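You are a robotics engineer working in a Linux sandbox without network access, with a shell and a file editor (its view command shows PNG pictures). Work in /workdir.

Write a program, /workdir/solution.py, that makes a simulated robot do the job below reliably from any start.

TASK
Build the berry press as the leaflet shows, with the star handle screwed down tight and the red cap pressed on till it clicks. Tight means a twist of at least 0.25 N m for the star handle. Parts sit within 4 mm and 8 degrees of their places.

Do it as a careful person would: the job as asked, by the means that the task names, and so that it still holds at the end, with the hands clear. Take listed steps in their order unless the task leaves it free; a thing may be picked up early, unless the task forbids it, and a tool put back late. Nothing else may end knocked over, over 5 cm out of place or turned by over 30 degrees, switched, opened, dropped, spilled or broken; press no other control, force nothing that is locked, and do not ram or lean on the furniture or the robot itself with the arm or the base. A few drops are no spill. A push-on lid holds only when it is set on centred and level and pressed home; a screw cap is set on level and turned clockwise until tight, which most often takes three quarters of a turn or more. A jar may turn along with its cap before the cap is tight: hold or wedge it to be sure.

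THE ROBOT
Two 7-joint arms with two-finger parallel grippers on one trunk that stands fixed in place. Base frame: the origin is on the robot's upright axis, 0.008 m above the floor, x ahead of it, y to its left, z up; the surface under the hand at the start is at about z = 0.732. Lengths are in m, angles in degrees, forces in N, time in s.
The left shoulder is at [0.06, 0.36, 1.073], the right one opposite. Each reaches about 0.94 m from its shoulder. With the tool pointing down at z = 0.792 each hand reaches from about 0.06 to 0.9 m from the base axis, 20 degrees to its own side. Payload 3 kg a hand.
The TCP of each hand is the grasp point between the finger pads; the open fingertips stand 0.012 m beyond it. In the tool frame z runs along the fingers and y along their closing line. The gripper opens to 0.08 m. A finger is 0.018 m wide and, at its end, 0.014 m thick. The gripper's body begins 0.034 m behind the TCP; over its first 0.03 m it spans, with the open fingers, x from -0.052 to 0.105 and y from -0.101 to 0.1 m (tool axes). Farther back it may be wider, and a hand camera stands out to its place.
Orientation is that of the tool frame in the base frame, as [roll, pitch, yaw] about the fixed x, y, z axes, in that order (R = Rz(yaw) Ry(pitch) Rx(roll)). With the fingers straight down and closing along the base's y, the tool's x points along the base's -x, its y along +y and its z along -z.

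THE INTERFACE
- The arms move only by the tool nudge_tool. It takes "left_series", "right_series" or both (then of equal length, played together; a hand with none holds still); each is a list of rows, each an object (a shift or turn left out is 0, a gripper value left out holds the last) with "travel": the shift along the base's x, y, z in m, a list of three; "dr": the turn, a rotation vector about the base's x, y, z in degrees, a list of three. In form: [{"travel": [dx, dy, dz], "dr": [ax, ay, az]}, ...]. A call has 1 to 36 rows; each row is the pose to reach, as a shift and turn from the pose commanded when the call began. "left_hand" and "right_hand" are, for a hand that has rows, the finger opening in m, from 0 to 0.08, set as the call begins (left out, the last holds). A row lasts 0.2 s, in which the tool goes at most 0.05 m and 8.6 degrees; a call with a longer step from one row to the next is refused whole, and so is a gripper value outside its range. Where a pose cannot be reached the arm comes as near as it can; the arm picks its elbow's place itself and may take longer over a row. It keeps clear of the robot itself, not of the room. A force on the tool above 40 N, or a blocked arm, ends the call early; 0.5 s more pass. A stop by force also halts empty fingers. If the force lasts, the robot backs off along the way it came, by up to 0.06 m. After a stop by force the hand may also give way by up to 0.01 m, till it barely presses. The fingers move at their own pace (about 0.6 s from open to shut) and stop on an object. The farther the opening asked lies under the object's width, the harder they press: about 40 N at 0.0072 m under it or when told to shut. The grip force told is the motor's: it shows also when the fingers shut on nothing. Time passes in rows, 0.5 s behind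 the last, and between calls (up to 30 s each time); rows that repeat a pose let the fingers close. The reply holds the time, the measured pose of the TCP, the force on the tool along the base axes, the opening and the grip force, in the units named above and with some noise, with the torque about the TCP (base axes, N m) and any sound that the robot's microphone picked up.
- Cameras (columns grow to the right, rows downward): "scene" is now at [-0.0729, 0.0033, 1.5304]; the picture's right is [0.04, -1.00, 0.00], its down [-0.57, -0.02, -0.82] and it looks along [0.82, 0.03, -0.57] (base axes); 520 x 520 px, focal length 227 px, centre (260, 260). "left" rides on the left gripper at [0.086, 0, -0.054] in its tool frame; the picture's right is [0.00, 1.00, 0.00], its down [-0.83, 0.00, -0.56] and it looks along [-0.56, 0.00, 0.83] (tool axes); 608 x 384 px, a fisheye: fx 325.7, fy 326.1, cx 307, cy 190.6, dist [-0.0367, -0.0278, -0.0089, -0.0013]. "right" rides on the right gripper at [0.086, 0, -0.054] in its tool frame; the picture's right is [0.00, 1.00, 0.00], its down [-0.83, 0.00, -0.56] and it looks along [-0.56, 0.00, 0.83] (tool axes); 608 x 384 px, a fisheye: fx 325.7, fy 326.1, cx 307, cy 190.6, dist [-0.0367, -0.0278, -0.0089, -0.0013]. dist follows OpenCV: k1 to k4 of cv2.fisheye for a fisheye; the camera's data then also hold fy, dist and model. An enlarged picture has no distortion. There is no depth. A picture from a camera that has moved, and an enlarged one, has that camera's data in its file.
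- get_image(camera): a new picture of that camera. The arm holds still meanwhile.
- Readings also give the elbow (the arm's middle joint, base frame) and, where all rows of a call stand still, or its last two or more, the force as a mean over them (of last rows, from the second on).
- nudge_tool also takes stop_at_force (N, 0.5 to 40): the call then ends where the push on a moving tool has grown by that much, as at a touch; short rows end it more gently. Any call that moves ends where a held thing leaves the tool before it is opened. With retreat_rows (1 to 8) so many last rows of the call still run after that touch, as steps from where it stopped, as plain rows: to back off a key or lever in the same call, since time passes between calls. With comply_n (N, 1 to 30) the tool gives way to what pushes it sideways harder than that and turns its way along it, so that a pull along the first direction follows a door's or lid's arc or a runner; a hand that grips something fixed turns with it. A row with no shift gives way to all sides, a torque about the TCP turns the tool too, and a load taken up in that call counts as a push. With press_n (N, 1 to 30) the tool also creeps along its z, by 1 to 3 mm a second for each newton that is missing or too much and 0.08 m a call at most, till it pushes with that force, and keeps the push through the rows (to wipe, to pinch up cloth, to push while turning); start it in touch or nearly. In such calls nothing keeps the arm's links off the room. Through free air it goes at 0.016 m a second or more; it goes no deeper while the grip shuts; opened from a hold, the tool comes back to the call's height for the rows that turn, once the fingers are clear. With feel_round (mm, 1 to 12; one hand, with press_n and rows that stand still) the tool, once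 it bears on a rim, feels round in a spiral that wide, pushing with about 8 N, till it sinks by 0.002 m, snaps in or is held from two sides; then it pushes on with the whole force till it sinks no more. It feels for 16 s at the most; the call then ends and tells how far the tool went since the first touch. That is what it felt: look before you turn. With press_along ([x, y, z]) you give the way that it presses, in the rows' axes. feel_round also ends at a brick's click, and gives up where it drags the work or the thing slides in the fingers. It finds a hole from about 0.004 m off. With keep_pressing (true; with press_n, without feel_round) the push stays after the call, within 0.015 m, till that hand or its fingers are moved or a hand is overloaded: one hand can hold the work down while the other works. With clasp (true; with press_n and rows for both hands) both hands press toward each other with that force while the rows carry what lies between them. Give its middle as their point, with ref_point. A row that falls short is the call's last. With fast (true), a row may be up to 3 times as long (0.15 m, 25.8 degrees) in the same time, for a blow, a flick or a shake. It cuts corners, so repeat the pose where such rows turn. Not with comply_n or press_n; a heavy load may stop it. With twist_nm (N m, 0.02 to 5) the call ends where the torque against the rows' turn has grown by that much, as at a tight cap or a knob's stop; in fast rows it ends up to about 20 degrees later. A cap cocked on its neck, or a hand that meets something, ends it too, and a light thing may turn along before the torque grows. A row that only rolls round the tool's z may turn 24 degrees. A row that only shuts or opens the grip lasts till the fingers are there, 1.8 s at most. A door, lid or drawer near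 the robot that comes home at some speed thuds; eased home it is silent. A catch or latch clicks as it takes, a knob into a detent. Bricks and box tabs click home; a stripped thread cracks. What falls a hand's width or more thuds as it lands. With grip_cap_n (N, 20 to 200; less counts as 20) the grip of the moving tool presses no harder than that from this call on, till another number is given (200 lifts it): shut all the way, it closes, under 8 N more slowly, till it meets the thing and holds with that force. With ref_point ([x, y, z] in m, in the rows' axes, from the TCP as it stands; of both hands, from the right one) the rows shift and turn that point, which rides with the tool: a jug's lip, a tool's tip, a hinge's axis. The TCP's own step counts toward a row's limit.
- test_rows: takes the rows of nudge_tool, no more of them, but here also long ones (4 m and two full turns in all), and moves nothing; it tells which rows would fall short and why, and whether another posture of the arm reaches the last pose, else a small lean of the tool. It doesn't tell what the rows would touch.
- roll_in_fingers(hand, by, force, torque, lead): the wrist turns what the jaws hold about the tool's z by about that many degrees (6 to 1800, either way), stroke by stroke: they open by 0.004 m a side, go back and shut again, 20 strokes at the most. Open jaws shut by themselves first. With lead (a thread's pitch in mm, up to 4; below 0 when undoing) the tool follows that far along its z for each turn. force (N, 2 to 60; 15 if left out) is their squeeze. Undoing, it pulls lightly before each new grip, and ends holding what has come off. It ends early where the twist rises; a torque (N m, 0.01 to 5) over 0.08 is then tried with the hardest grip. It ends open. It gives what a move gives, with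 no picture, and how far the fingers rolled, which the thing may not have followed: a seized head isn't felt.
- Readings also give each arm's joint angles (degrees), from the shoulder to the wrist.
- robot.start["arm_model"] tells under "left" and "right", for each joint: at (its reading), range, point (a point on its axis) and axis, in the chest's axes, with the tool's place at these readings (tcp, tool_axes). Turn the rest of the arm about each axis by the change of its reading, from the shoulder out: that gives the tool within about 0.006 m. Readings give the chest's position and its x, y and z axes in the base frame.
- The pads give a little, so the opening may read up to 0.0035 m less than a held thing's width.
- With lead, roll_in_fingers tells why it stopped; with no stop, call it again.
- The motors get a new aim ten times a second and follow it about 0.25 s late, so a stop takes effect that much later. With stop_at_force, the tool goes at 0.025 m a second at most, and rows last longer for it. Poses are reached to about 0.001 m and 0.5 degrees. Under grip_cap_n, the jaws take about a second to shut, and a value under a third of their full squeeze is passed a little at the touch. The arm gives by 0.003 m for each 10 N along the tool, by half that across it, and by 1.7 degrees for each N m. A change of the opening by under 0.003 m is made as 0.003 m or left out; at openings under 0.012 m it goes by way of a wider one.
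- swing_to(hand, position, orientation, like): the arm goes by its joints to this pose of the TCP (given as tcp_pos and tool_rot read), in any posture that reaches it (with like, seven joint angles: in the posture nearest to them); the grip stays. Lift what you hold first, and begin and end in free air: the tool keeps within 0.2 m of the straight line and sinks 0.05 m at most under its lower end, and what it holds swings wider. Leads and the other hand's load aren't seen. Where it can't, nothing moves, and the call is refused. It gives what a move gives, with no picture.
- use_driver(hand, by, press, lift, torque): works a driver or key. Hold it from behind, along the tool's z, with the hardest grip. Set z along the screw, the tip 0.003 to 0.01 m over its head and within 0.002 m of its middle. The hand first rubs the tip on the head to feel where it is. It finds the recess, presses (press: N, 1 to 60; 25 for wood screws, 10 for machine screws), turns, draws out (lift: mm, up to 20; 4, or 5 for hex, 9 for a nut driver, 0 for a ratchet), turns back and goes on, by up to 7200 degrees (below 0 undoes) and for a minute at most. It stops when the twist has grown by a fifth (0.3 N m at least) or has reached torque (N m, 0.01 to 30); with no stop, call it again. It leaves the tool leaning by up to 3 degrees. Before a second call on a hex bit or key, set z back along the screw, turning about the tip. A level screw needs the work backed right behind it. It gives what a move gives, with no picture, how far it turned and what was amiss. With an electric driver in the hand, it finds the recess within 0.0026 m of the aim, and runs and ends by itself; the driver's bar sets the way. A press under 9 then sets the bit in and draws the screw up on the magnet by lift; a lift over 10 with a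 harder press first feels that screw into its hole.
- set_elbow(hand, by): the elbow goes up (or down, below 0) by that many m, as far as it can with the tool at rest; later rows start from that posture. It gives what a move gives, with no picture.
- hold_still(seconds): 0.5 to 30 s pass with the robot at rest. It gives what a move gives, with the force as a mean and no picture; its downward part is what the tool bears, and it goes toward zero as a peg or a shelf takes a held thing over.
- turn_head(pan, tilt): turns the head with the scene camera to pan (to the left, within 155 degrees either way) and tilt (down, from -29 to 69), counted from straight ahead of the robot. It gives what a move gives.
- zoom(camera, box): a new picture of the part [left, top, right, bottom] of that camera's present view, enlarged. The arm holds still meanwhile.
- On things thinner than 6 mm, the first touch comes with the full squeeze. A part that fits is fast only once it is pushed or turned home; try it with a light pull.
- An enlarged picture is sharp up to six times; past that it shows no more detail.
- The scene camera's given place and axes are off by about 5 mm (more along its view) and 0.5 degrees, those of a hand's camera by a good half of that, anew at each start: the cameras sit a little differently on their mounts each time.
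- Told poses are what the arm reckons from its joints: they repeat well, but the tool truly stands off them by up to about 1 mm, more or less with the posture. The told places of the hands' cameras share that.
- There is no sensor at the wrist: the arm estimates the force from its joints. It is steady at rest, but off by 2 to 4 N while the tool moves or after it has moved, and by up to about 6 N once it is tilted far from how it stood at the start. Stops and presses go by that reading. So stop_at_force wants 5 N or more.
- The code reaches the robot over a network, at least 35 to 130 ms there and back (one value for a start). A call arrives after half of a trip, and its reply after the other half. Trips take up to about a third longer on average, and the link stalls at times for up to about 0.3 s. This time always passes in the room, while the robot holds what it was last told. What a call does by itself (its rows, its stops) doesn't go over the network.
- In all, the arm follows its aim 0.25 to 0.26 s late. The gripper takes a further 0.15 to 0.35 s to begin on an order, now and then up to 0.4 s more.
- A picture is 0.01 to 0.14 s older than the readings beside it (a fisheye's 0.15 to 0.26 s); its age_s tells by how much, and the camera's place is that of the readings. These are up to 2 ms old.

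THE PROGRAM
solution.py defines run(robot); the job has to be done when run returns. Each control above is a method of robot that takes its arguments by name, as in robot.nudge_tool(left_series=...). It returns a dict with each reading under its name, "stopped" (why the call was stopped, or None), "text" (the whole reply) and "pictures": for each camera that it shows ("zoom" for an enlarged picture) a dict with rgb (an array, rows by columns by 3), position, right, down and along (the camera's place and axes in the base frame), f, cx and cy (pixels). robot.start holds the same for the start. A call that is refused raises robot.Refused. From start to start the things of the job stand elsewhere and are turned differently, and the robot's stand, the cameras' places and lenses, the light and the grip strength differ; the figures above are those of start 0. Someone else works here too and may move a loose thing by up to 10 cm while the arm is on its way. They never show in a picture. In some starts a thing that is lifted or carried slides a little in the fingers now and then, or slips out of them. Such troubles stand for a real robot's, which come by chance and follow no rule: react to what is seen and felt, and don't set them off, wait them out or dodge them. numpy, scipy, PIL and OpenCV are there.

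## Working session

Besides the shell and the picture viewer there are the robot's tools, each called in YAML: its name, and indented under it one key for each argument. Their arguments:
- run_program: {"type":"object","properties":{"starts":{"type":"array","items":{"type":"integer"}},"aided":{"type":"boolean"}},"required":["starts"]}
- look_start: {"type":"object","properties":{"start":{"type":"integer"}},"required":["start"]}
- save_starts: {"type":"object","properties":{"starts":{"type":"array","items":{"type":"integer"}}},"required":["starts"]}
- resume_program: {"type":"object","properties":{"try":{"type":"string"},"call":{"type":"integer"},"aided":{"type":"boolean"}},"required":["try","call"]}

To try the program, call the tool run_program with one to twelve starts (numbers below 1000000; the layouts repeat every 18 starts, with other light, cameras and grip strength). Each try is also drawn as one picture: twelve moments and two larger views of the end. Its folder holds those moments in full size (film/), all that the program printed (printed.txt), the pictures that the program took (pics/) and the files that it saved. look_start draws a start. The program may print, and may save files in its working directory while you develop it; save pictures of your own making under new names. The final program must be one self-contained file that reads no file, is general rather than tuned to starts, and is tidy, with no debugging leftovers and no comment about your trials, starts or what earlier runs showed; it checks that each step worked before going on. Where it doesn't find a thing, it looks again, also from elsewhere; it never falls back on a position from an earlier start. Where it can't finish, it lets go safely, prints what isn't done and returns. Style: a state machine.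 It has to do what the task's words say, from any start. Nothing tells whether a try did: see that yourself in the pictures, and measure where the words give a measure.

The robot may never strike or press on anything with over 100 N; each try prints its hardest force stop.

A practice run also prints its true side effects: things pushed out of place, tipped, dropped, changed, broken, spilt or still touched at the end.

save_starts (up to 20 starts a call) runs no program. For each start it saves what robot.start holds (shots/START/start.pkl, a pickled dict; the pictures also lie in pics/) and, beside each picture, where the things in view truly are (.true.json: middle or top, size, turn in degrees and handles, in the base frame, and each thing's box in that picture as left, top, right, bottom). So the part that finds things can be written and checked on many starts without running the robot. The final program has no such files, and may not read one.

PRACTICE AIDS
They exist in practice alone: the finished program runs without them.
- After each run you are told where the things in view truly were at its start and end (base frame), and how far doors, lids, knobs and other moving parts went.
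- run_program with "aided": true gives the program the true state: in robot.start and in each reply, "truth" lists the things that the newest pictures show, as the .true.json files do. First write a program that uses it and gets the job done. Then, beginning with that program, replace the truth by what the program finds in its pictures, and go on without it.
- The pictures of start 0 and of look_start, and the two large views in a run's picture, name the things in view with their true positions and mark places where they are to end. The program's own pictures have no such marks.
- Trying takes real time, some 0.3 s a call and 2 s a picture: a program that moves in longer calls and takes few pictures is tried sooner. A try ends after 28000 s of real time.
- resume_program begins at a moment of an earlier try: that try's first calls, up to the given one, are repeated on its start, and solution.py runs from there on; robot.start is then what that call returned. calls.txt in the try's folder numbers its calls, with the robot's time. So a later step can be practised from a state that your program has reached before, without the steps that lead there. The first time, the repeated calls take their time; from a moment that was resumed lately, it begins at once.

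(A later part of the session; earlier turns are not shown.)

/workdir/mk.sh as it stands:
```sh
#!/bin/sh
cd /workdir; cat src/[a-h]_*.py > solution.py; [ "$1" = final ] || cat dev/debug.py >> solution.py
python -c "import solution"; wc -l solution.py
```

```bash
cd /workdir && cat src/h_build.py | head -420
```

```text
# ---------------------------------------------------------- the state machine

HOVER = 0.05        # how far above a grip the hand waits
MARGIN = 0.010      # how far above its guide a part waits
LET_GO = 0.007      # how much wider than a part the fingers let go of it
SQUEEZE = 0.006     # how far the hands aim into a hoop that they clasp
TIGHT = 0.42        # the twist that the handle is given, in N m


def clasping(heading, lean):
    """A half-open hand beside the hoop, with a corner of each fingertip on the middle of its wall."""
    tool = leaning(heading, lean)
    corners = carry(tool, lattice((-0.009, 0.009), [0], [FINGERTIP]))
    wall = np.sqrt(HOOP.shape.high[0] ** 2 - (HALF_OPEN / 2) ** 2)
    return placed(tool, [wall, 0, 0] - corners[corners[:, 0].argmin()])


def squeezing(clasp, depth):
    """A clasp that aims into the hoop's wall."""
    return nudged(clasp, -depth * unit(clasp[:3, 3] * [1, 1, 0]))


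def pushing(clasp):
    """A clasp moved up, so that the fingertips' slanted ends bear on the hoop's rim."""
    return nudged(clasp, HOOP.shape.high[2] * UP + 0.006 * clasp[:3, 0] * np.sign(clasp[2, 0]))


CLASPS = [clasping(0, -26), clasping(0, -38), clasping(180, 50)]


class Build:
    """Each state is a method that does one step, checks it and returns the next state."""

    TRIES = 20

    def __init__(self, robot):
        self.link = Link(robot)
        self.scene = Scene(self.link)
        self.arms = [Arm(self.link, side) for side in ("left", "right")]
        self.part = self.hold = self.grasp = None
        self.fallback, self.setbacks, self.failed_state, self.failed_holds = self.survey, 0, None, []

    def run(self):
        state = self.survey
        while state:
            try:
                state = state()
            except Trouble as trouble:
                print(f"{state.__name__}: {trouble}")
                self.failed_state = state
                self.setbacks += 3 - self.setbacks % 3 if "passed its limit" in str(trouble) else 1
                state = self.recover if self.setbacks < self.TRIES else self.give_up

    # Helpers

    def use(self, arm):
        for other in self.arms:
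            if other is not arm:
                other.go_home(self.scene.obstacles())
        self.arm = arm or self.arm

    def look_at(self, part, like, *asides):
        top = part.place + UP * (part.skin[:, 2].max() - part.place[2] + MM)
        self.arm.go_look(top, 0.12 + part.shape.size / 2.5, like, self.scene.obstacles(), asides)
        return self.arm.view()

    def look_over(self, point):
        """Two wide views of what lies round a point, by the nearer arm; from other sides after setbacks."""
        self.use(min(self.arms, key=lambda arm: norm(point - arm.linkage.shoulder)))
        target, views = np.r_[point[:2], self.scene.bench.place[2] + 0.05], []
        for side in ((-60, 60), (-90, 10), (-10, 90))[self.setbacks // 2 % 3]:
            like = leaning(bearing(point - self.arm.linkage.shoulder) + side, 56)
            self.arm.go_look(target, 0.25, like, self.scene.obstacles())
            views.append(self.arm.view())
        return views

    def measure(self, part, views, travel, spin):
        """Fit a part to the views. If they don't show it, it counts as lost."""
        scene, expected = self.scene, part.pose
        if part.kind is CAP:  # it looks much alike standing and lying, so every way up is tried
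            part.pose, part.last_seen = None, expected
            scene.search_nearby(CAP, views[-2:], expected[:3, 3])
        share = 0 if part.pose is None else fit(Doubt(part, travel, spin), views, scene.things())
        least = 0.85 * part.kind.clarity
        if share and scene.is_on(part):  # a stave's neighbours share its edges, and the basket shades the plate
            least = {STAVE: STAVE.clarity, PLATE: PLATE.clarity / 3}.get(part.kind, least)
        if share < least:
            part.lose(expected)
            raise Trouble(f"the {part.kind.name} is not where it should be")

    def check_seat(self, part, fall=0.0):
        """Look at a part that may have fallen some way towards its seat, and tell its misfit."""
        part.pose = raised(part.pose, -0.7 * fall)
        views = [self.look_at(part, self.arm.pose, aside) for aside in (-20, 20)]
        self.scene.track_pan(views)
        self.measure(part, views, (2, 2, 2 + 0.4 * fall / MM), (5, 5, 20 if part.kind is HANDLE else 2))
        return self.scene.misfit(part)

    def pick_stance(self, arm, part, hold):
        tools = [part.pose @ turned @ hold.tool for turned in part.kind.turns]
        return arm.stance(tools, hold.opening, self.scene.obstacles(part), MM * np.arange(4), HOVER)

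    def put_stance(self, arm, part, hold, limit=np.inf):
        """The stance in which a part gets to the first free seat that its hold allows."""
        kind, obstacles = part.kind, self.scene.obstacles(part)
        for seat in self.scene.free_seats(part):
            tools = [self.scene.pan.pose @ seat @ turned @ hold.tool for turned in kind.turns]
            stance = arm.stance(tools, hold.width + LET_GO, obstacles, spaced(kind.proud + MM, kind.drop, 1.5 * MM),
                                kind.entry + MARGIN, limit)
            if stance:
                return stance
        return Stance()

    def park_stance(self, stands, arm, part, hold, limit=np.inf):
        """The stance in which a part is put down on one of some stands, to be taken anew."""
        tools = [stand @ turned @ hold.tool for stand in stands for turned in part.kind.turns]
        return arm.stance(tools, hold.width + LET_GO, self.scene.obstacles(part), MM * np.arange(1, 9), HOVER, limit)

    def distrust(self, hold):
        """How much a hold is like those that have just failed."""
        changes = (change(hold.tool, failed.tool) for failed in self.failed_holds)
        return sum(np.exp(-norm(travel) / 0.04 - norm(spin)) for travel, spin in changes)

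    def choose(self, part):
        """The arm, hold and grasp that get a part to its seat most easily, or else to a handier place."""
        grasps = cache(lambda arm, hold: self.pick_stance(arm, part, hold))
        goals = [self.put_stance, *(partial(self.park_stance, stands) for stands in self.scene.stands(part.kind))]
        easiest_first = sorted(part.kind.holds, key=lambda hold: hold.cost)
        least, choice = np.inf, None
        for (detour, goal_stance), hold in product(enumerate(goals), easiest_first):
            for arm in self.arms:
                cost = 15 * detour + hold.cost + 0.7 * (arm is not self.arm)
                if cost < least:
                    cost += self.distrust(hold) ** 3 + grasps(arm, hold).cost
                if cost < least:
                    cost += goal_stance(arm, part, hold, least - cost).cost
                if cost < least:
                    least, choice = cost, (arm, hold, grasps(arm, hold))
        return choice

    def plan(self, part):
        choice = self.choose(part)
        if not choice:
            raise Trouble(f"there is no way to take the {part.kind.name}")
        arm, self.hold, self.grasp = choice
        self.use(arm)

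    def hover_pose(self, tool):
        """Where the open fingers wait before they go down on both sides of a part."""
        return nudged(tool, HOVER * unit(UP - tool[2, 1] * tool[:3, 1]))

    def take(self, part, tool, hold):
        """Go down from the hover, and close the fingers on a part."""
        self.arm.move(nudged(tool, 0.6 * change(tool, self.hover_pose(tool))[0]), hold.opening)
        if self.arm.lower(tool) > 3 * MM:
            raise Trouble(f"the hand met something on its way to the {part.kind.name}")
        self.arm.grip(0)
        self.check_grip(part, hold.width)

    def check_grip(self, part, width):
        if not self.arm.grips(width):
            raise Trouble(f"the {part.kind.name} is not in the fingers")

    def check_load(self):
        """See how the part sits in the fingers. Gives the view and the part as it hangs there."""
        arm, things = self.arm, self.scene.things()
        self.check_grip(self.part, self.hold.width)
        view = arm.view()
        still, slid, swung = (Thing(arm.load.shape, arm.pose @ arm.load.pose) for _ in range(3))
        shares = {still: fit(Doubt(still, (1, 0.4, 1), 0.4, arm.pose), [view], things) + 0.06,
                  slid: fit(Doubt(slid, (4, 0.4, 4), (1, 8, 1), arm.pose), [view], things),
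                  swung: fit(Doubt(swung, (5, 1, 5), 14, arm.pose), [view], things) - 0.12}
        held = max(shares, key=shares.get)
        if shares[held] < 0.4:
            raise Trouble(f"the {self.part.kind.name} is not to be made out in the fingers")
        arm.load.pose = inv(arm.pose) @ held.pose
        self.hold = Hold(inv(arm.load.pose), self.hold.width, 0)
        return view, held

    def set_down(self, stance, entry):
        """Lower the part and let go of it, if it gets down to where it is guided."""
        part, arm = self.part, self.arm
        self.link.sounds.clear()
        guided = entry - stance.lift - 5 * MM
        short = arm.lower(stance.tool)
        if short > guided and part.kind is STAVE:
            arm.follow([arm.pose] * 2, press_n=8, feel_round=5, press_along=(-UP).tolist())
            short = arm.pose[2, 3] - stance.tool[2, 3]
        elif guided > short > 3 * MM:
            short = arm.lower(stance.tool, 12)
        self.check_grip(part, self.hold.width)
        if short > max(guided, 1.5 * MM):
            arm.move(raised(arm.pose, MARGIN))
            raise Trouble(f"the {part.kind.name} caught on its way down")
        part.pose, arm.load = arm.pose @ arm.load.pose, None
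        arm.grip(self.hold.width + LET_GO)
        arm.move(raised(arm.pose, HOVER), step=SLOW)

    def take_stock(self):
        """Take the hands away and see with the head camera what has moved."""
        self.use(None)
        view = self.scene.overview()
        if not self.scene.track_pan([view]):
            self.scene.find_pan(view)
        missed = self.part and self.part.pose is None and self.part.last_seen is not None
        self.scene.take_stock(view, self.part if missed else None)

    def stand_over(self, tools, opening, *touched, lifts=(0,)):
        """Hover over the easiest of some poses. Gives that pose."""
        obstacles = self.scene.obstacles(*touched)
        stances = {arm: arm.stance(tools, opening, obstacles, lifts, HOVER) for arm in self.arms}
        arm = min(stances, key=lambda arm: stances[arm].cost + 0.5 * (arm is not self.arm))
        if not stances[arm]:
            raise Trouble("neither arm gets there")
        self.use(arm)
        arm.travel(raised(stances[arm].tool, HOVER), stances[arm].joints, self.scene.obstacles(), opening)
        return stances[arm].tool

    def clasp_stances(self, pose):
        """For each arm its stance, on opposite sides of the hoop; the arm that is at the press comes first.

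        The hands level the hoop best at its highest and its lowest side. After setbacks they keep
        more to its left and right, where the arms are least in each other's way.
        """
        obstacles, choices = self.scene.obstacles(*self.scene.mounted()), {}
        arms = sorted(self.arms, key=lambda arm: arm is not self.arm)
        for skew in range(-45, 46, 15):
            heading = 90 + skew - bearing(pose[:3, 0])
            sides = {arm: pose @ turn("z", heading + 180 * (arm.side == "right")) for arm in arms}
            stances = {arm: arm.stance(sides[arm] @ CLASPS, HALF_OPEN, obstacles, [0], HOVER) for arm in arms}
            slopes = sides[self.arm][2, :2]
            sideways = abs(slopes[1]) / (norm(slopes) + 0.03)
            crowding = self.setbacks * (skew / 30) ** 2
            choices[sum(stance.cost for stance in stances.values()) + 2 * sideways + crowding] = stances
        if np.isinf(min(choices)):
            raise Trouble("the hands do not both get to the hoop")
        return choices[min(choices)]

    def work_both_hands(self, hoop, start, path):
        """Clasp the hoop, which is at `start`, from two sides, and lead each hand along the path of its clasp."""
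        series = {}
        for arm, stance in self.clasp_stances(start).items():
            tools = path(inv(start) @ stance.tool)
            things = self.scene.things() + [other.hand for other in self.arms if other is not arm]
            arm.travel(raised(tools[0], HOVER), stance.joints, Obstacles(self.scene.bench, things), HALF_OPEN)
            arm.move(tools[0], step=0.008)
            count = 35 // (len(tools) - 1)
            series |= arm.rows([nudged(first, *np.multiply(change(first, second), min(row / (count - 1), 1)))
                                for first, second in zip(tools, tools[1:]) for row in range(1, count + 1)])
        self.link.call("nudge_tool", **series)
        for arm in self.arms:
            arm.move(raised(arm.pose, HOVER), step=SLOW)
        self.use(self.arm)

    def check_hoop(self, slack):
        """Look at the hoop, which may hang anywhere along the staves. Tells whether it is in its place."""
        hoop = self.scene.first(HOOP)
        hoop.pose = raised(self.scene.pan.pose @ hoop.seat, HOOP.drop)
        beside, above, lean = self.check_seat(hoop, HOOP.drop)
        hoop.done = np.hypot(beside, above) < slack and lean < 4
        return hoop.done

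    def hardship(self, pans):
        """For each pose of the pan, the strain of the hardest reach that building on it takes."""
        def easiest(arm, tools):
            poses = (np.array(pans)[:, None] @ tools).reshape(-1, 4, 4)
            return arm.linkage.solve(poses)[1].reshape(len(pans), -1).min(1)
        left, right = self.arms
        upright = [shift(z=0.23) @ turned @ leaning(0, 0) for turned in turns(3)]
        plate = [shift(z=0.21) @ turned @ PLATE.holds[0].tool for turned in turns(8)]
        staves = [[seat @ turned @ STAVE.holds[0].tool for turned in turns(2)] for seat in STAVE.seats]
        jobs = [np.minimum(easiest(left, tools), easiest(right, tools) + 5) for tools in staves]
        jobs += [easiest(right, plate), np.minimum(easiest(left, upright), easiest(right, upright))]
        return np.max(jobs, 0)

    def best_stand(self):
        """Where on the board the pan is easy to work on and clear of the next part, without moving it needlessly."""
        scene, pan = self.scene, self.scene.pan
        clutter = scene.obstacles(pan, *scene.mounted()).points[:-1]
        stands, costs = [pan.pose], [-0.8]
        for spot in carry(scene.bench.pose, lattice(spaced(-0.08, 0.04, 0.01), spaced(-0.08, 0.06, 0.01), [0])):
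            stand = placed(pan.pose, [*spot[:2], pan.place[2]])
            room = min(Thing(PAN.shape, pose).gap(clutter).min() for pose in through([pan.pose, stand], 0.02))
            if room > 6 * MM:
                stands.append(stand)
                costs.append(4 * norm(spot - pan.place) + 10 * (0.03 - room))
        if self.part:
            costs = costs + 150 * np.maximum(0.13 - cdist(np.array(stands)[:, :3, 3], self.part.skin).min(1), 0)
        return stands[np.argmin(self.hardship(stands) + costs)]

    # States: getting ready

    def survey(self):
        if self.scene.bench.pose is not None:
            self.use(None)
        for arm in self.arms:
            arm.move(arm.home)
        view = self.scene.overview()
        self.scene.find_pan(view)
        self.scene.find_board(view)
        return self.calibrate

    def calibrate(self):
        """Look at the pan from all round, to learn its place and how the cameras sit."""
        scene, views = self.scene, []
        for arm in self.arms:
            ahead = bearing(scene.pan.place - arm.linkage.shoulder)
            for heading, lean in (-80, 0), (-35, 72), (35, 72), (80, 0):
                arm.go_look(scene.pan.place + 0.06 * UP, 0.26, leaning(ahead + heading, lean), scene.obstacles())
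                views.append(arm.view())
            arm.go_home(scene.obstacles())
        overview = scene.overview()
        if calibrate(scene.pan, [overview, *views], scene.things()) < PAN.clarity + 0.12 - 0.04 * min(self.setbacks, 3):
            raise Trouble("the views of the pan do not agree")
        scene.orient_pan(views)
        scene.find_board(overview)
        scene.find_leaflet([scene.glance(), overview])
        scene.take_stock(overview)
        self.fallback = self.arrange
        return self.arrange

    def arrange(self):
        """Slide the heavy pan by its spindle, if its slots are out of easy reach or a part lies too close to it."""
        scene, pan, (hold,) = self.scene, self.scene.pan, PAN.holds
        stand = self.best_stand()
        if stand is pan.pose:
            return self.drag if self.part else self.next_part
        tools = [pan.pose @ turned @ hold.tool for turned in PAN.turns]
        tool = self.stand_over(tools, hold.opening, lifts=spaced(0, 0.06, 0.005))
        expected = pan.place
        if not scene.track_pan([self.arm.view()]) or norm(pan.place - expected) > 4 * MM:
            self.take_stock()
            raise Trouble("the pan is not where it was")
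        self.take(pan, tool, hold)
        start = self.arm.pose
        self.arm.move(nudged(start, stand[:3, 3] - pan.place + 2 * MM * UP), step=0.003)
        scene.move_pan(nudged(pan.pose, change(start, self.arm.pose)[0] * [1, 1, 0]))
        self.arm.grip(hold.opening)
        self.arm.move(raised(self.arm.pose, pan.place[2] + 0.2 - start[2, 3]))
        views = [self.look_at(pan, self.arm.pose, aside) for aside in (-15, 15)]
        scene.track_pan(views)
        scene.orient_pan(views, (0, -45, 45))  # the spindle may have turned in the fingers
        if not scene.track_pan(views):
            self.take_stock()
        if np.isinf(self.hardship([pan.pose])[0]):
            raise Trouble("the pan is still out of reach")
        return self.next_part

    # States: one part after the other

    def next_part(self):
        """Go on in the leaflet's order. Of the staves, take one that has fallen, or else the handiest."""
        def effort(part):
            if part.pose is None or part.kind is not STAVE:
                return np.inf
            if not part.is_upright:
                return 0 if self.choose(part) else 100
            return min(99, *(self.pick_stance(arm, part, part.kind.holds[0]).cost for arm in self.arms))
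        self.fallback = self.find
        due = [part for part in self.scene.parts if not part.done]
        if not due:
            return self.finish
        self.part = part = min((part for part in due if part.kind is due[0].kind), key=effort)
        if part.pose is None:
            return self.find
        if part.mounted:
            return {HOOP: self.settle, HANDLE: self.screw, CAP: self.press}[part.kind]
        if self.scene.is_on(part):
            return self.inspect
        if self.scene.is_over_pan(part):
            return self.approach if self.choose(part) else self.drag
        if not self.choose(part):
            return self.arrange
        return self.count_staves if part.kind in (HOOP, PLATE) else self.approach

    def count_staves(self):
        """Look straight down into the basket, to see that no stave has been knocked or pulled out."""
        scene = self.scene
        self.plan(self.part)
        view = self.look_at(scene.pan, leaning(bearing(self.grasp.tool[:3, 0]), CAMERA_LEAN), 0)
        for stave in scene.doubtful_staves(view) if scene.track_pan([view]) else ():
            self.check_seat(stave)
            if not scene.is_on(stave):
                stave.lose(stave.pose)
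                raise Trouble("a stave has left its slot")
        return self.approach

    def find(self):
        """See what has moved. Look for lost parts where they were last, then all over the table."""
        scene, kind = self.scene, self.part.kind
        self.take_stock()
        places = list(carry(scene.bench.pose, lattice((0.1, -0.16), (0.13, -0.13, 0.39, -0.39), [0])))
        for part in scene.lost(kind):
            if part.last_seen is not None:
                last = part.last_seen[:3, 3]
                places = [last] + sorted(places, key=lambda place: norm(place - last))
        hunches = {}
        for place in places:
            if scene.lost(kind):
                hunches |= scene.search_nearby(kind, self.look_over(place), place)
        if all(part.mounted or part.pose is None for part in scene.parts if part.kind is kind) and scene.lost(kind):
            if not hunches or self.setbacks < 2:
                raise Trouble(f"the {kind.name} is not to be seen")
            scene.lost(kind)[0].pose = max(hunches, key=hunches.get).pose
        return self.next_part

    def drag(self):
        """Slide a part that no grip gets to into the open, under the shut fingertips."""
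        part, start = self.part, self.part.pose
        top = shift(*part.place[:2], part.skin[:, 2].max() + FINGERTIP + 2 * MM)
        part.lose(start)
        tool = self.stand_over([top @ leaning(*angles) for angles in product(range(0, 360, 15), (0, -20, 40))], 0)
        obstacles, slides = self.scene.obstacles(), [np.zeros(3)]
        least = min(Thing(part.shape, start).gap(obstacles.points).min(), 0) - 1.5 * MM
        for heading in range(0, 360, 10):
            for slide in spaced(np.zeros(3), polar(0.08, heading), 0.005):
                if (Thing(part.shape, nudged(start, slide)).gap(obstacles.points).min() < least
                        or obstacles.gap(Thing(hand_shape(0), nudged(tool, slide)), graze=0.01) < 1.5 * MM):
                    break
```

```bash
cd /workdir && sed -n 420,631p src/h_build.py; echo ------; cat dev/debug.py
```

```text
                    break
                slides.append(slide)
        ends = start[:3, 3] + slides
        room = np.minimum(cdist(ends, obstacles.points).min(1), obstacles.bench.gap(ends + 0.15 * UP, 0.15))
        slide = slides[room.argmax()]
        self.arm.lower(raised(tool, -0.015), 7)
        self.arm.move(nudged(self.arm.pose, slide), step=0.004, press_n=7, press_along=(-UP).tolist())
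        part.lose(nudged(start, slide))
        raise Trouble(f"the {part.kind.name} had to be slid into the open")

    def approach(self):
        """Measure the part from two sides, the second time from right above the grip."""
        part = self.part
        large = part.kind in (STAVE, HOOP)
        self.plan(part)
        views = [self.look_at(part, self.grasp.tool, -30, 30)]
        self.measure(part, views, 4 if large else (7, 7, 4), 3 if large else 12)
        self.plan(part)
        for _ in range(4):
            hover = self.hover_pose(self.grasp.tool)
            if len(views) > 1 and self.arm.is_at(hover, 0.012):
                return self.pick
            self.arm.travel(hover, self.grasp.joints, self.scene.obstacles(), self.hold.width + 0.028)
            views.append(self.arm.view())
            self.measure(part, views, 3, 2 if large else 6)
            self.grasp = self.pick_stance(self.arm, part, self.hold)
            if not self.grasp:
                self.failed_holds.append(self.hold)
                self.plan(part)
        raise Trouble(f"no grip on the {part.kind.name} could be settled on")

    def pick(self):
        """Take the part and lift it. A hoop that had fallen on the staves is parked till they are counted."""
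        part, arm = self.part, self.arm
        tangled = part.kind is HOOP and self.scene.is_over_pan(part)
        self.scene.align_rack(part)
        self.failed_holds.append(self.hold)
        self.take(part, self.grasp.tool, self.hold)
        self.failed_holds.clear()
        arm.load = Thing(part.shape, inv(arm.pose) @ raised(self.grasp.tool, -self.grasp.lift) @ inv(self.hold.tool))
        part.lose(part.pose)
        arm.move(raised(arm.pose, 0.035), step=0.006)
        if tangled:
            self.check_load()
        return self.park if tangled else self.carry

    def carry(self):
        """Bring the part over its seat, at first clear above the staves, till a picture shows the two in line."""
        part, arm = self.part, self.arm
        self.check_load()
        for looks in range(7):
            self.grasp = self.put_stance(arm, part, self.hold)
            if not self.grasp:
                return self.park
            hover = raised(self.grasp.tool, part.kind.entry + MARGIN - self.grasp.lift)
            clear = raised(hover, max(0, self.scene.pan.place[2] + 0.16 - (hover @ arm.load.pose)[2, 3]))
            if looks and arm.is_at(hover, 0.004):
                arm.move(raised(hover, -MARGIN / 2))
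                return self.insert
            if arm.is_at(hover, 0.03):
                arm.move(hover, step=0.01)
            elif arm.is_at(clear, 0.03):
                arm.follow(through([arm.pose, clear, hover], SLOW) + [hover] * 2)
            else:
                arm.travel(clear, self.grasp.joints, self.scene.obstacles())
            view, held = self.check_load()
            if not self.scene.track_pan([view], [held]):
                self.take_stock()
        raise Trouble(f"the {part.kind.name} could not be lined up with its seat")

    def insert(self):
        self.set_down(self.grasp, self.part.kind.entry)
        return self.inspect

    def inspect(self):
        """See whether the part has gone down to its seat."""
        scene, part = self.scene, self.part
        beside, above, _ = self.check_seat(part, scene.misfit(part)[1] - part.kind.proud)
        if not scene.is_on(part):
            raise Trouble(f"the {part.kind.name} is {beside / MM:.0f} mm beside and {above / MM:.0f} mm above its seat")
        part.seat = scene.nearest_seat(part)
        if part.kind is PLATE:  # leaning staves may hold it up till the spacer comes down on it
            part.pose = scene.pan.pose @ part.seat
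        part.mounted, part.done, self.setbacks = True, part.kind not in (HOOP, HANDLE, CAP), 0
        return self.next_part

    def park(self):
        """Put the part down, to take it anew with a better grip."""
        part, arm = self.part, self.arm
        for stands in self.scene.stands(part.kind):
            stance = self.park_stance(stands, arm, part, self.hold)
            if stance:
                arm.travel(raised(stance.tool, 0.03), stance.joints, self.scene.obstacles())
                self.set_down(stance, STAVE.entry - 3 * MM)
                if not part.is_upright:
                    part.lose(part.pose)
                raise Trouble(f"the {part.kind.name} needs another grip")
        raise Trouble(f"there is no place to stand the {part.kind.name}")

    def put_aside(self):
        """Lay a part on the free table, however it hangs in the fingers."""
        arm, obstacles = self.arm, self.scene.obstacles()
        *_, stands = self.scene.stands(self.part.kind)
        tools = [placed(turned @ arm.pose, stand[:3, 3]) for stand in stands for turned in turns(6)]
        stance = arm.stance(tools, arm.opening + LET_GO, obstacles, spaced(0.01, 0.07, 0.02), HOVER)
        if stance:
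            arm.travel(raised(stance.tool, 0.08), stance.joints, obstacles)
        self.let_go()
        raise Trouble(f"the {self.part.kind.name} had to be laid down")

    # States: fastening

    def settle(self):
        """Both hands push the hoop down where it clings to the staves, or lift it onto the middle of its posts."""
        def push_down(clasp):
            poses = raised(askew, 0.012), askew, raised(seat, -5.5 * MM)
            return [pose @ pushing(clasp) for pose in poses] + [raised(seat, 0.01) @ squeezing(pushing(clasp), -LET_GO)]

        def centre(clasp):
            sunk = Thing(HOOP.shape, seat).skin[:, 2].min() - hoop.skin[:, 2].min()
            centred = raised(seat, 3 * MM + np.clip(sunk, 0, 8 * MM))
            poses = askew, placed(seat, [*hoop.place[:2], centred[2, 3]]), centred, raised(seat, -MM)
            return [askew @ squeezing(clasp, -LET_GO), *(pose @ squeezing(clasp, SQUEEZE) for pose in poses),
                    seat @ squeezing(clasp, -LET_GO)]

        hoop = self.part
        for slack in MM * np.array([2.2, 2.2, 2.3, 2.5, 2.8, 3.4]):
            seat = self.scene.pan.pose @ hoop.seat
            askew = nudged(placed(seat, hoop.place), spin=np.cross(UP, hoop.pose[:3, 2]) * np.sign(hoop.pose[2, 2]))
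            self.work_both_hands(hoop, askew, push_down if self.scene.misfit(hoop)[1] > 1.8 * MM else centre)
            if self.check_hoop(slack):
                return self.next_part
        raise Trouble("the hoop does not settle on its posts")

    def screw(self):
        part, pan, hold = self.part, self.scene.pan, HANDLE.holds[0]
        upright = shift(*pan.place[:2], part.place[2] + 5 * MM) @ turn("z", bearing(part.pose[:3, 0]))
        tool = self.stand_over([upright @ turned @ leaning(0, 0) for turned in turns(6)], hold.opening, part)
        self.take(part, tool, hold)
        for _ in range(6):
            reply = self.link.call("roll_in_fingers", hand=self.arm.side, by=720, force=30, torque=TIGHT, lead=1.25)
            if reply["stopped"]:
                break
            self.arm.move(shift(*pan.place[:2], self.arm.pose[2, 3]) @ leaning(bearing(self.arm.pose[:3, 0]), 0))
        self.arm.move(raised(self.arm.pose, HOVER), WIDE_OPEN, step=0.01)
        above = self.check_seat(part, self.scene.misfit(part)[1])[1]
        if "torque asked for" not in (reply["stopped"] or "") or above > 3.5 * MM:
            raise Trouble("the star handle is not down tight")
        part.done = True
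        return self.next_part

    def press(self):
        part, pan = self.part, self.scene.pan
        top = pan.pose @ part.seat @ shift(z=CAP.shape.high[2] + CAP.proud + FINGERTIP)
        tool = self.stand_over([top @ turned @ leaning(0, 0) for turned in turns(12)], 0, part, pan)
        self.arm.lower(raised(tool, 2 * MM))
        free = self.arm.reading("contact_force")[2]
        for _ in range(14):
            clicked = any("snap" in sound or "click" in sound for sound in self.link.sounds)
            if clicked or self.arm.reading("contact_force")[2] - free > 32:
                break
            self.arm.move(raised(self.arm.pose, -1.5 * MM))
        self.arm.move(raised(self.arm.pose, HOVER))
        if self.check_seat(part)[1] > 3 * MM or not clicked:
            raise Trouble("the red cap has not clicked home")
        part.done = True
        return self.next_part

    # States: ends and mishaps

    def finish(self):
        """See that the hoop has kept its place, and take the hands away."""
        if not self.check_hoop(MM * min(2.8 + 0.3 * self.setbacks, 3.4)):
            raise Trouble("the hoop has shifted")
        self.use(None)
        print("The press is built.")

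    def recover(self):
        """Get the hand clear, and take the work up again."""
        arm = self.arm
        if arm.load and arm.opening < 1.5 * MM:
            self.part.lose(arm.pose @ arm.load.pose)
            arm.load = None
        arm.back_off()
        if not arm.load:
            return self.fallback
        if self.failed_state == self.park or not arm.grips(self.hold.width):
            return self.put_aside
        return self.carry if self.setbacks % 3 else self.park

    def let_go(self):
        """Lower what the hand still holds till it touches, and open the fingers."""
        arm = self.arm
        if arm.load:
            arm.lower(raised(arm.pose, self.scene.bench.place[2] - arm.pose[2, 3]), 7)
            self.part.lose(arm.pose @ arm.load.pose)
            arm.load = None
        arm.back_off()

    def give_up(self):
        """Put down what is held, take the hands away and tell what is left."""
        steps = [self.put_aside] * bool(self.arm.load) + [self.let_go, lambda: self.use(None)]
        for step in steps if self.scene.bench.pose is not None else ():
            try:
                step()
            except Trouble as trouble:
                print(trouble)
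        print("Not done:", ", ".join(part.kind.name for part in self.scene.parts if not part.done) or "the last look")


def run(robot):
    Build(robot).run()
------


# ---- development only
import pickle,time,traceback
np.set_printoptions(suppress=True,linewidth=200,precision=1)
_B=None;_log=[];_truth=[]
_NAMES={'pan':'pan','stave':'stave','hoop':'hoop','pressing plate':'plate','spacer':'block','washer':'washer','star handle':'handle','red cap':'cap'}
def _t(): return _B.link.readings['time_s']
_call=Link.call;_n=[0]
def _dcall(s,c,**a):
    r=_call(s,c,**a);_n[0]+=1
    ex=[x for x in r['text'].split('\n') if not x.startswith(('left_','right_','chest','head','time_s')) and 'joints allow' not in x and 'every row' not in x and 'stops so far' not in x]
    if c in('zoom','get_image'):
        if r.get('truth'):
            if c=='get_image': _truth[:]=r['truth']
        S=_B.scene;h=a['camera']
        A={x.side:x for x in _B.arms}.get(h)
        p=dict(next(iter(r['pictures'].values())));del p['rgb']
        _log.append(dict(n=_n[0],state=_st[0],cam=h,pic=p,truth=r.get('truth'),tool=A and A.pose,opening=A and A.opening,load=A and A.load and A.load.pose,mount=(A or S).mount.pose,
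            leaflet=np.unique(np.vstack(S.bench.shape.solids[2].lines),axis=0)*1000,pan=S.pan.pose,bench=S.bench.pose,parts=[p.pose for p in S.parts],part=_B.part and S.parts.index(_B.part)))
    elif ex or r['stopped'] or c in('swing_to','set_elbow'):
        h=_B.arm.side
        print('   ',_t(),'#',_n[0],c,[x.split('; the commanded')[0][:150] for x in ex],r.get(h+'_tcp_pos'),r.get(h+'_contact_force'),r.get(h+'_width'))
    return r
Link.call=_dcall
_vinit=View.__init__;_fits=[]
def _dv(s,*a):
    _vinit(s,*a);s.n=_n[0]
View.__init__=_dv
_SH={id(k.shape):k.name for k in(PAN,STAVE,HOOP,PLATE,SPACER,WASHER,HANDLE,CAP)};_SH[id(RACK)]='rack';_SH[id(BOARD_WITH_STAVES)]='board'
_fit=fit
def fit(doubt,views,others):
    q=_fit(doubt,views,others);t=doubt.thing
    _fits.append(dict(n=_n[0],state=_st[0],name=_SH.get(id(t.shape)),views=[v.n for v in views],start=doubt.start,frame=doubt.frame,spread=doubt.spread,pose=t.pose,q=q,others=[(_SH.get(id(o.shape)),o.pose) for o in others if o is not t]))
    k=[k for k in(PAN,STAVE,HOOP,PLATE,SPACER,WASHER,HANDLE,CAP) if k.shape is t.shape]
    if k and views[0].hand is not None and _st[0]!='calibrate' and (_st[0]!='find' or q>.55):
        n=_NAMES[k[0].name];c=carry(t.pose,[0,-.012,.085]) if n=='pan' else t.place
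        T=[x for x in _truth if x['name'].split()[-1]==n];d=change(doubt.start,t.pose);F=doubt.frame[:3,:3]
        s=f"      #{_n[0]} fit {n} v{len(views)} q{q:.2f} moved {d[0]@F*1000} {np.degrees(d[1]@F)} tilt {angle(t.pose[:3,2],UP):.0f}"
        if T:
            x=min(T,key=lambda x:norm(c-x['centre']));s+=f"/{x['tilt']} err {(c-x['centre'])*1000}"
        print(s)
    return q
_st=['']
def _wrap(name):
    f=getattr(Build,name)
    def g(s):
        _st[0]=name
        print(_t(),'#',_n[0],name.upper(),s.part.kind.name if s.part else '',s.arm.side[0],np.degrees(s.arm.joints).round().astype(int),'w',s.arm.opening,'cpu',round(time.process_time()),
              f'cost {s.grasp.cost:.2f} lift {s.grasp.lift*1000:.0f} hold {s.part.kind.holds.index(s.hold) if s.hold in s.part.kind.holds else -1}' if name in('pick','insert') else '')
        return f(s)
    g.__name__=name;setattr(Build,name,g)
for _k in 'survey calibrate arrange find approach pick carry insert inspect screw press finish recover give_up park settle put_aside count_staves drag'.split():
    if hasattr(Build,_k): _wrap(_k)
_mis=Build.check_seat
def _desc():
    P=[t for t in _truth if 'pan' in t['name']]
    if not P: return ''
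    P=P[0];pan=shift(*P['centre'])@turn('z',P['yaw'])@shift(0,.012,-.085);o=[];h=''
    for t in _truth:
        q=within(pan,t['centre'])*1000
        if norm(q[:2])>60 or t is P or 'board' in t['name']: continue
        if 'stave' in t['name']:
            b=round(bearing(q)/45)*45;o.append((b%360,f"{t['tilt']*np.sign(within(turn('z',b),q)[0]-46):.0f}"))
        else: h+=f"{t['name'].split()[-1]} d{norm(q[:2]):.0f}@{bearing(q)%360:.0f} z{q[2]:.0f} t{t['tilt']} "
    return h+'| '+' '.join(x[1] for x in sorted(o))
def _dmis(s,*a):
    r=_mis(s,*a);print('      misfit',np.array(r)*[1000,1000,1],_desc());return r
Build.check_seat=_dmis
_ds=Scene.doubtful_staves
def _dds(s,view):
    st=[p for p in s.mounted() if p.kind is STAVE];top=MM*lattice(range(-3,4),range(-8,9,2),[44])
    r=_ds(s,view)
    print('count:',[int(1000*np.percentile(view.colours(carry(s.pan.pose@x.seat,top))@(1,-1,0),70)) for x in st],'eye',within(s.pan.pose,view.eye)*1000,'doubt',len(r));return r
Scene.doubtful_staves=_dds
def run(robot):
    global _B
    _B=Build(robot)
    try: _B.run()
    except Exception: print(traceback.format_exc())
    pickle.dump(_log,open('log.pkl','wb'));pickle.dump(_fits,open('fits.pkl','wb'))
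    print(' '*2500)
```

```bash
cd /workdir && cp solution.py /tmp/final_v4.py && rm -rf /tmp/src_v4 && cp -r src /tmp/src_v4 && ./mk.sh
```

```text
1936 solution.py
```

run_program:
  starts: [511,521,522,530,531,532]
  aided: true

```text
start 511: the program ran to its end; ended at 1128 s after 566 calls; force stops 0; side effects: none; picture: runs/068_start511/film.png
truly, at the start (base frame, m): berry press pan middle [0.703, -0.126, 0.832], turned -96.0 degrees; oak stave middle [0.775, 0.013, 0.792], turned -96.0 degrees; oak stave middle [0.78, 0.064, 0.792], turned -96.0 degrees; oak stave middle [0.786, 0.116, 0.792], turned -96.0 degrees; oak stave middle [0.791, 0.168, 0.792], turned -96.0 degrees; oak stave middle [0.675, 0.023, 0.792], turned -96.0 degrees; oak stave middle [0.681, 0.075, 0.792], turned -96.0 degrees; oak stave middle [0.686, 0.127, 0.792], turned -96.0 degrees; oak stave middle [0.692, 0.178, 0.792], turned -96.0 degrees; basket hoop middle [0.752, -0.345, 0.756], turned -40.0 degrees; pressing plate middle [0.739, -0.493, 0.768], turned -138.0 degrees; spacer block middle [0.619, -0.309, 0.769], turned -61.0 degrees; thrust washer middle [0.563, -0.373, 0.752], turned 103.0 degrees; star handle middle [0.571, -0.487, 0.759], turned 106.0 degrees; spindle cap middle [0.622, 0.256, 0.757], turned -2.0 degrees; press parts board middle [0.71, -0.126, 0.75], turned -96.0 degrees
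truly, at the end (base frame, m): berry press pan middle [0.634, -0.096, 0.832], turned -88.0 degrees; oak stave middle [0.614, -0.129, 0.804], turned -133.0 degrees; oak stave middle [0.679, -0.127, 0.804], turned -43.0 degrees; oak stave middle [0.676, -0.061, 0.804], turned -133.0 degrees; oak stave middle [0.612, -0.064, 0.804], turned -43.0 degrees; oak stave middle [0.599, -0.097, 0.804], turned -178.0 degrees; oak stave middle [0.647, -0.142, 0.804], turned -88.0 degrees; oak stave middle [0.691, -0.093, 0.804], turned -177.0 degrees; oak stave middle [0.643, -0.049, 0.804], turned -88.0 degrees; basket hoop middle [0.644, -0.096, 0.822], turned -39.0 degrees; pressing plate middle [0.645, -0.096, 0.798], turned -135.0 degrees; spacer block middle [0.645, -0.095, 0.841], turned -19.0 degrees; thrust washer middle [0.645, -0.096, 0.868], turned 95.0 degrees; star handle middle [0.646, -0.095, 0.885], turned 137.0 degrees; spindle cap middle [0.646, -0.095, 0.915], turned 2.0 degrees

start 521: the program ran to its end; ended at 1072 s after 514 calls; force stops 0; side effects: none; picture: runs/068_start521/film.png
truly, at the start (base frame, m): berry press pan middle [0.658, -0.295, 0.827], turned 77.0 degrees; oak stave middle [0.727, -0.143, 0.787], turned -85.0 degrees; oak stave middle [0.723, -0.091, 0.787], turned -85.0 degrees; oak stave middle [0.718, -0.039, 0.787], turned -85.0 degrees; oak stave middle [0.714, 0.013, 0.787], turned -85.0 degrees; oak stave middle [0.628, -0.151, 0.787], turned -85.0 degrees; oak stave middle [0.623, -0.1, 0.787], turned -85.0 degrees; oak stave middle [0.619, -0.048, 0.787], turned -85.0 degrees; oak stave middle [0.614, 0.004, 0.787], turned -85.0 degrees; basket hoop middle [0.761, -0.466, 0.751], turned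 -85.0 degrees; pressing plate middle [0.754, -0.589, 0.763], turned -72.0 degrees; spacer block middle [0.588, -0.572, 0.764], turned 101.0 degrees; thrust washer middle [0.708, -0.717, 0.738], turned -171.0 degrees; star handle middle [0.642, -0.645, 0.754], turned -166.0 degrees; spindle cap middle [0.644, 0.049, 0.752], turned -107.0 degrees; press parts board middle [0.69, -0.292, 0.744], turned -85.0 degrees
truly, at the end (base frame, m): berry press pan middle [0.658, -0.295, 0.827], turned 77.0 degrees; oak stave middle [0.622, -0.253, 0.799], turned 122.0 degrees; oak stave middle [0.671, -0.331, 0.799], turned 122.0 degrees; oak stave middle [0.657, -0.247, 0.799], turned -103.0 degrees; oak stave middle [0.636, -0.337, 0.799], turned 77.0 degrees; oak stave middle [0.686, -0.268, 0.799], turned -148.0 degrees; oak stave middle [0.607, -0.316, 0.799], turned -148.0 degrees; oak stave middle [0.601, -0.282, 0.799], turned 167.0 degrees; oak stave middle [0.691, -0.303, 0.799], turned 166.0 degrees; basket hoop middle [0.646, -0.293, 0.817], turned -35.0 degrees; pressing plate middle [0.646, -0.293, 0.793], turned -71.0 degrees; spacer block middle [0.646, -0.291, 0.836], turned 104.0 degrees; thrust washer middle [0.645, -0.292, 0.863], turned -168.0 degrees; star handle middle [0.646, -0.292, 0.88], turned 178.0 degrees; spindle cap middle [0.646, -0.292, 0.91], turned -99.0 degrees

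start 522: the program ran to its end; ended at 1439 s after 691 calls; force stops 0; side effects: none; picture: runs/068_start522/film.png
truly, at the start (base frame, m): berry press pan middle [0.654, 0.003, 0.84], turned -84.0 degrees; oak stave middle [0.695, 0.153, 0.8], turned -84.0 degrees; oak stave middle [0.69, 0.205, 0.8], turned -84.0 degrees; oak stave middle [0.685, 0.257, 0.8], turned -84.0 degrees; oak stave middle [0.679, 0.308, 0.8], turned -84.0 degrees; oak stave middle [0.596, 0.143, 0.8], turned -84.0 degrees; oak stave middle [0.591, 0.195, 0.8], turned -84.0 degrees; oak stave middle [0.585, 0.246, 0.8], turned -84.0 degrees; oak stave middle [0.58, 0.298, 0.8], turned -84.0 degrees; basket hoop middle [0.734, -0.169, 0.764], turned -84.0 degrees; pressing plate middle [0.742, -0.358, 0.776], turned -84.0 degrees; spacer block middle [0.625, -0.408, 0.773], turned 82.0 degrees; thrust washer middle [0.616, -0.198, 0.76], turned 47.0 degrees; star handle middle [0.586, -0.315, 0.767], turned 3.0 degrees; spindle cap middle [0.532, 0.273, 0.765], turned -131.0 degrees; press parts board middle [0.661, 0.004, 0.757], turned -84.0 degrees
truly, at the end (base frame, m): berry press pan middle [0.654, 0.003, 0.84], turned -84.0 degrees; oak stave middle [0.62, -0.001, 0.812], turned -174.0 degrees; oak stave middle [0.695, 0.041, 0.812], turned -129.0 degrees; oak stave middle [0.661, 0.051, 0.812], turned 96.0 degrees; oak stave middle [0.63, 0.034, 0.812], turned -39.0 degrees; oak stave middle [0.712, 0.01, 0.812], turned 6.0 degrees; oak stave middle [0.637, -0.031, 0.812], turned 51.0 degrees; oak stave middle [0.702, -0.025, 0.812], turned -39.0 degrees; oak stave middle [0.671, -0.042, 0.812], turned 96.0 degrees; basket hoop middle [0.666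, 0.005, 0.83], turned -81.0 degrees; pressing plate middle [0.665, 0.005, 0.806], turned -48.0 degrees; spacer block middle [0.666, 0.005, 0.849], turned 157.0 degrees; thrust washer middle [0.666, 0.005, 0.876], turned 60.0 degrees; star handle middle [0.666, 0.004, 0.893], turned 77.0 degrees; spindle cap middle [0.666, 0.004, 0.923], turned -138.0 degrees

start 530: the program ran to its end; ended at 1108 s after 531 calls; force stops 0; side effects: none; picture: runs/068_start530/film.png
truly, at the start (base frame, m): berry press pan middle [0.696, -0.06, 0.832], turned -94.0 degrees; oak stave middle [0.763, 0.08, 0.792], turned -94.0 degrees; oak stave middle [0.767, 0.132, 0.792], turned -94.0 degrees; oak stave middle [0.771, 0.184, 0.792], turned -94.0 degrees; oak stave middle [0.775, 0.236, 0.792], turned -94.0 degrees; oak stave middle [0.664, 0.088, 0.792], turned -94.0 degrees; oak stave middle [0.668, 0.139, 0.792], turned -94.0 degrees; oak stave middle [0.671, 0.191, 0.792], turned -94.0 degrees; oak stave middle [0.675, 0.243, 0.792], turned -94.0 degrees; basket hoop middle [0.745, -0.244, 0.756], turned -94.0 degrees; pressing plate middle [0.719, -0.466, 0.766], turned 178.0 degrees; spacer block middle [0.587, -0.236, 0.769], turned -123.0 degrees; thrust washer middle [0.738, -0.364, 0.752], turned 55.0 degrees; star handle middle [0.628, -0.424, 0.759], turned 23.0 degrees; spindle cap middle [0.666, 0.326, 0.757], turned -112.0 degrees; press parts board middle [0.703, -0.061, 0.75], turned -94.0 degrees
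truly, at the end (base frame, m): berry press pan middle [0.666, -0.035, 0.832], turned -93.0 degrees; oak stave middle [0.709, -0.071, 0.804], turned -48.0 degrees; oak stave middle [0.632, -0.033, 0.804], turned 177.0 degrees; oak stave middle [0.643, -0.066, 0.804], turned -138.0 degrees; oak stave middle [0.712, -0.005, 0.804], turned -138.0 degrees; oak stave middle [0.676, -0.081, 0.805], turned -92.0 degrees; oak stave middle [0.724, -0.039, 0.804], turned 177.0 degrees; oak stave middle [0.647, -0.002, 0.804], turned -48.0 degrees; oak stave middle [0.68, 0.01, 0.804], turned 87.0 degrees; basket hoop middle [0.679, -0.035, 0.823], turned -95.0 degrees; pressing plate middle [0.677, -0.036, 0.798], turned -128.0 degrees; spacer block middle [0.677, -0.036, 0.841], turned -171.0 degrees; thrust washer middle [0.677, -0.036, 0.868], turned 67.0 degrees; star handle middle [0.678, -0.036, 0.885], turned 11.0 degrees; spindle cap middle [0.678, -0.036, 0.915], turned -120.0 degrees

start 531: the program ran to its end; ended at 1117 s after 548 calls; force stops 0; side effects: none; picture: runs/068_start531/film.png
truly, at the start (base frame, m): berry press pan middle [0.697, 0.034, 0.829], turned 96.0 degrees; oak stave middle [0.791, 0.152, 0.789], turned -93.0 degrees; oak stave middle [0.794, 0.204, 0.789], turned -93.0 degrees; oak stave middle [0.797, 0.256, 0.789], turned -93.0 degrees; oak stave middle [0.8, 0.308, 0.789], turned -93.0 degrees; oak stave middle [0.692, 0.158, 0.789], turned -93.0 degrees; oak stave middle [0.695, 0.21, 0.789], turned -93.0 degrees; oak stave middle [0.697, 0.262, 0.789], turned -93.0 degrees; oak stave middle [0.7, 0.314, 0.789], turned -93.0 degrees; basket hoop middle [0.778, -0.173, 0.753], turned -93.0 degrees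; pressing plate middle [0.769, -0.361, 0.765], turned -119.0 degrees; spacer block middle [0.636, -0.154, 0.766], turned 57.0 degrees; thrust washer middle [0.574, -0.313, 0.744], turned 130.0 degrees; star handle middle [0.677, -0.27, 0.756], turned 68.0 degrees; spindle cap middle [0.642, 0.324, 0.754], turned 61.0 degrees; press parts board middle [0.733, 0.01, 0.746], turned -93.0 degrees
truly, at the end (base frame, m): berry press pan middle [0.698, 0.034, 0.829], turned 96.0 degrees; oak stave middle [0.721, 0.004, 0.801], turned -39.0 degrees; oak stave middle [0.657, -0.003, 0.801], turned -129.0 degrees; oak stave middle [0.732, 0.038, 0.801], turned -174.0 degrees; oak stave middle [0.64, 0.028, 0.801], turned -174.0 degrees; oak stave middle [0.691, -0.013, 0.801], turned -84.0 degrees; oak stave middle [0.65, 0.062, 0.801], turned 141.0 degrees; oak stave middle [0.714, 0.069, 0.801], turned -129.0 degrees; oak stave middle [0.681, 0.079, 0.801], turned 96.0 degrees; basket hoop middle [0.686, 0.034, 0.819], turned -92.0 degrees; pressing plate middle [0.686, 0.034, 0.795], turned -83.0 degrees; spacer block middle [0.687, 0.033, 0.838], turned -58.0 degrees; thrust washer middle [0.686, 0.033, 0.865], turned 60.0 degrees; star handle middle [0.686, 0.033, 0.882], turned 139.0 degrees; spindle cap middle [0.686, 0.033, 0.912], turned 57.0 degrees

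start 532: the program ran to its end; ended at 1087 s after 542 calls; force stops 0; side effects: none; picture: runs/068_start532/film.png
truly, at the start (base frame, m): berry press pan middle [0.733, 0.03, 0.828], turned 3.0 degrees; oak stave middle [0.821, 0.165, 0.788], turned -92.0 degrees; oak stave middle [0.823, 0.217, 0.788], turned -92.0 degrees; oak stave middle [0.825, 0.269, 0.788], turned -92.0 degrees; oak stave middle [0.827, 0.321, 0.788], turned -92.0 degrees; oak stave middle [0.721, 0.168, 0.788], turned -92.0 degrees; oak stave middle [0.723, 0.22, 0.788], turned -92.0 degrees; oak stave middle [0.725, 0.272, 0.788], turned -92.0 degrees; oak stave middle [0.727, 0.324, 0.788], turned -92.0 degrees; basket hoop middle [0.815, -0.16, 0.752], turned -92.0 degrees; pressing plate middle [0.799, -0.337, 0.764], turned 52.0 degrees; spacer block middle [0.66, -0.163, 0.765], turned -15.0 degrees; thrust washer middle [0.641, -0.302, 0.748], turned -4.0 degrees; star handle middle [0.629, -0.377, 0.746], turned -157.0 degrees; spindle cap middle [0.623, 0.253, 0.743], turned 87.0 degrees; press parts board middle [0.766, 0.022, 0.745], turned -92.0 degrees
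truly, at the end (base frame, m): berry press pan middle [0.733, 0.03, 0.828], turned 3.0 degrees; oak stave middle [0.734, -0.003, 0.8], turned -87.0 degrees; oak stave middle [0.766, 0.011, 0.8], turned -42.0 degrees; oak stave middle [0.778, 0.045, 0.8], turned -177.0 degrees; oak stave middle [0.698, 0.073, 0.8], turned 138.0 degrees; oak stave middle [0.686, 0.039, 0.8], turned -177.0 degrees; oak stave middle [0.729, 0.088, 0.8], turned -87.0 degrees; oak stave middle [0.701, 0.007, 0.8], turned -132.0 degrees; oak stave middle [0.763, 0.077, 0.8], turned -132.0 degrees; basket hoop middle [0.732, 0.043, 0.818], turned -90.0 degrees; pressing plate middle [0.731, 0.042, 0.794], turned 99.0 degrees; spacer block middle [0.732, 0.042, 0.837], turned 49.0 degrees; thrust washer middle [0.731, 0.042, 0.864], turned 89.0 degrees; star handle middle [0.732, 0.042, 0.881], turned -10.0 degrees; spindle cap middle [0.732, 0.042, 0.911], turned 173.0 degrees
```

```bash
cd /workdir; ls runs/068_start511 ; for s in 511 521 522 530 531 532; do echo == $s; grep -E '^[a-z_]+: |Not done|Traceback|built' runs/068_start$s/printed.txt | cut -c1-150; done; ls dev
```

```text
calls.txt
film
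film.png
fits.pkl
log.pkl
pics
printed.txt
solution.py
== 511
count: [71, 77, 77, 80, 68, 62, 62, 64] eye [  0.6  -0.1 416.1] doubt 0
count: [68, 76, 80, 78, 66, 69, 62, 61] eye [ -0.3   1.4 415.7] doubt 0
approach: the star handle is not where it should be
The press is built.
== 521
count: [90, 84, 92, 103, 86, 85, 98, 97] eye [  2.4  -1.9 415.1] doubt 0
count: [78, 78, 80, 82, 65, 63, 92, 87] eye [ -3.    0.4 416.1] doubt 0
The press is built.
== 522
count: [66, 65, 69, 63, 68, 57, 72, 57] eye [ -3.6  -0.  418.7] doubt 0
pick: the hand met something on its way to the hoop
count: [50, 54, 56, 54, 52, 42, 60, 41] eye [ 59.1  25.  411. ] doubt 0
count: [53, 58, 54, 46, 51, 49, 54, 42] eye [ 58.3  24.1 411.3] doubt 0
carry: the spacer is not in the fingers
put_aside: the spacer had to be laid down
carry: the washer is not in the fingers
The press is built.
== 530
count: [90, 94, 84, 87, 75, 89, 76, 82] eye [  0.8   1.7 413. ] doubt 0
count: [78, 73, 61, 66, 53, 68, 55, 58] eye [ 60.1   1.3 405.4] doubt 0
The press is built.
== 531
count: [63, 63, 46, 62, 46, 55, 50, 56] eye [ -2.7   1.4 415.4] doubt 0
count: [57, 54, 40, 52, 42, 47, 40, 52] eye [-57.9 -23.9 407.8] doubt 0
approach: the spacer is not where it should be
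The press is built.
== 532
count: [23, 35, 17, 33, 24, 26, 28, 21] eye [ -2.1  -2.  416.8] doubt 0
count: [25, 34, 8, 34, 25, 29, 26, 24] eye [-23.6  11.1 416.1] doubt 0
insert: the red cap caught on its way down
The press is built.
E.npy
at.py
cal.pkl
cal.py
callof.py
cand0.pkl
cand1.pkl
ch.py
ch2.py
collect.py
cp.py
d2.py
d3.py
data.py
debug.py
dr.py
drops.py
dry.py
fits.pkl
green.py
hp.py
hy.py
kin.py
last.py
lg.py
logs.py
meas.py
meas2.py
mech.py
mkres.py
mkres2.py
o0.txt
o1.txt
p0_head.py
sn.py
ss.py
st.py
stands.py
syn.py
t.py
t0.py
t1.py
t10.py
t2.py
t3.py
t4.py
t5.py
t6.py
t7.py
t8.py
t9.py
tp.py
ts.py
v1.py
v2.py
v3.py
x1.py
```

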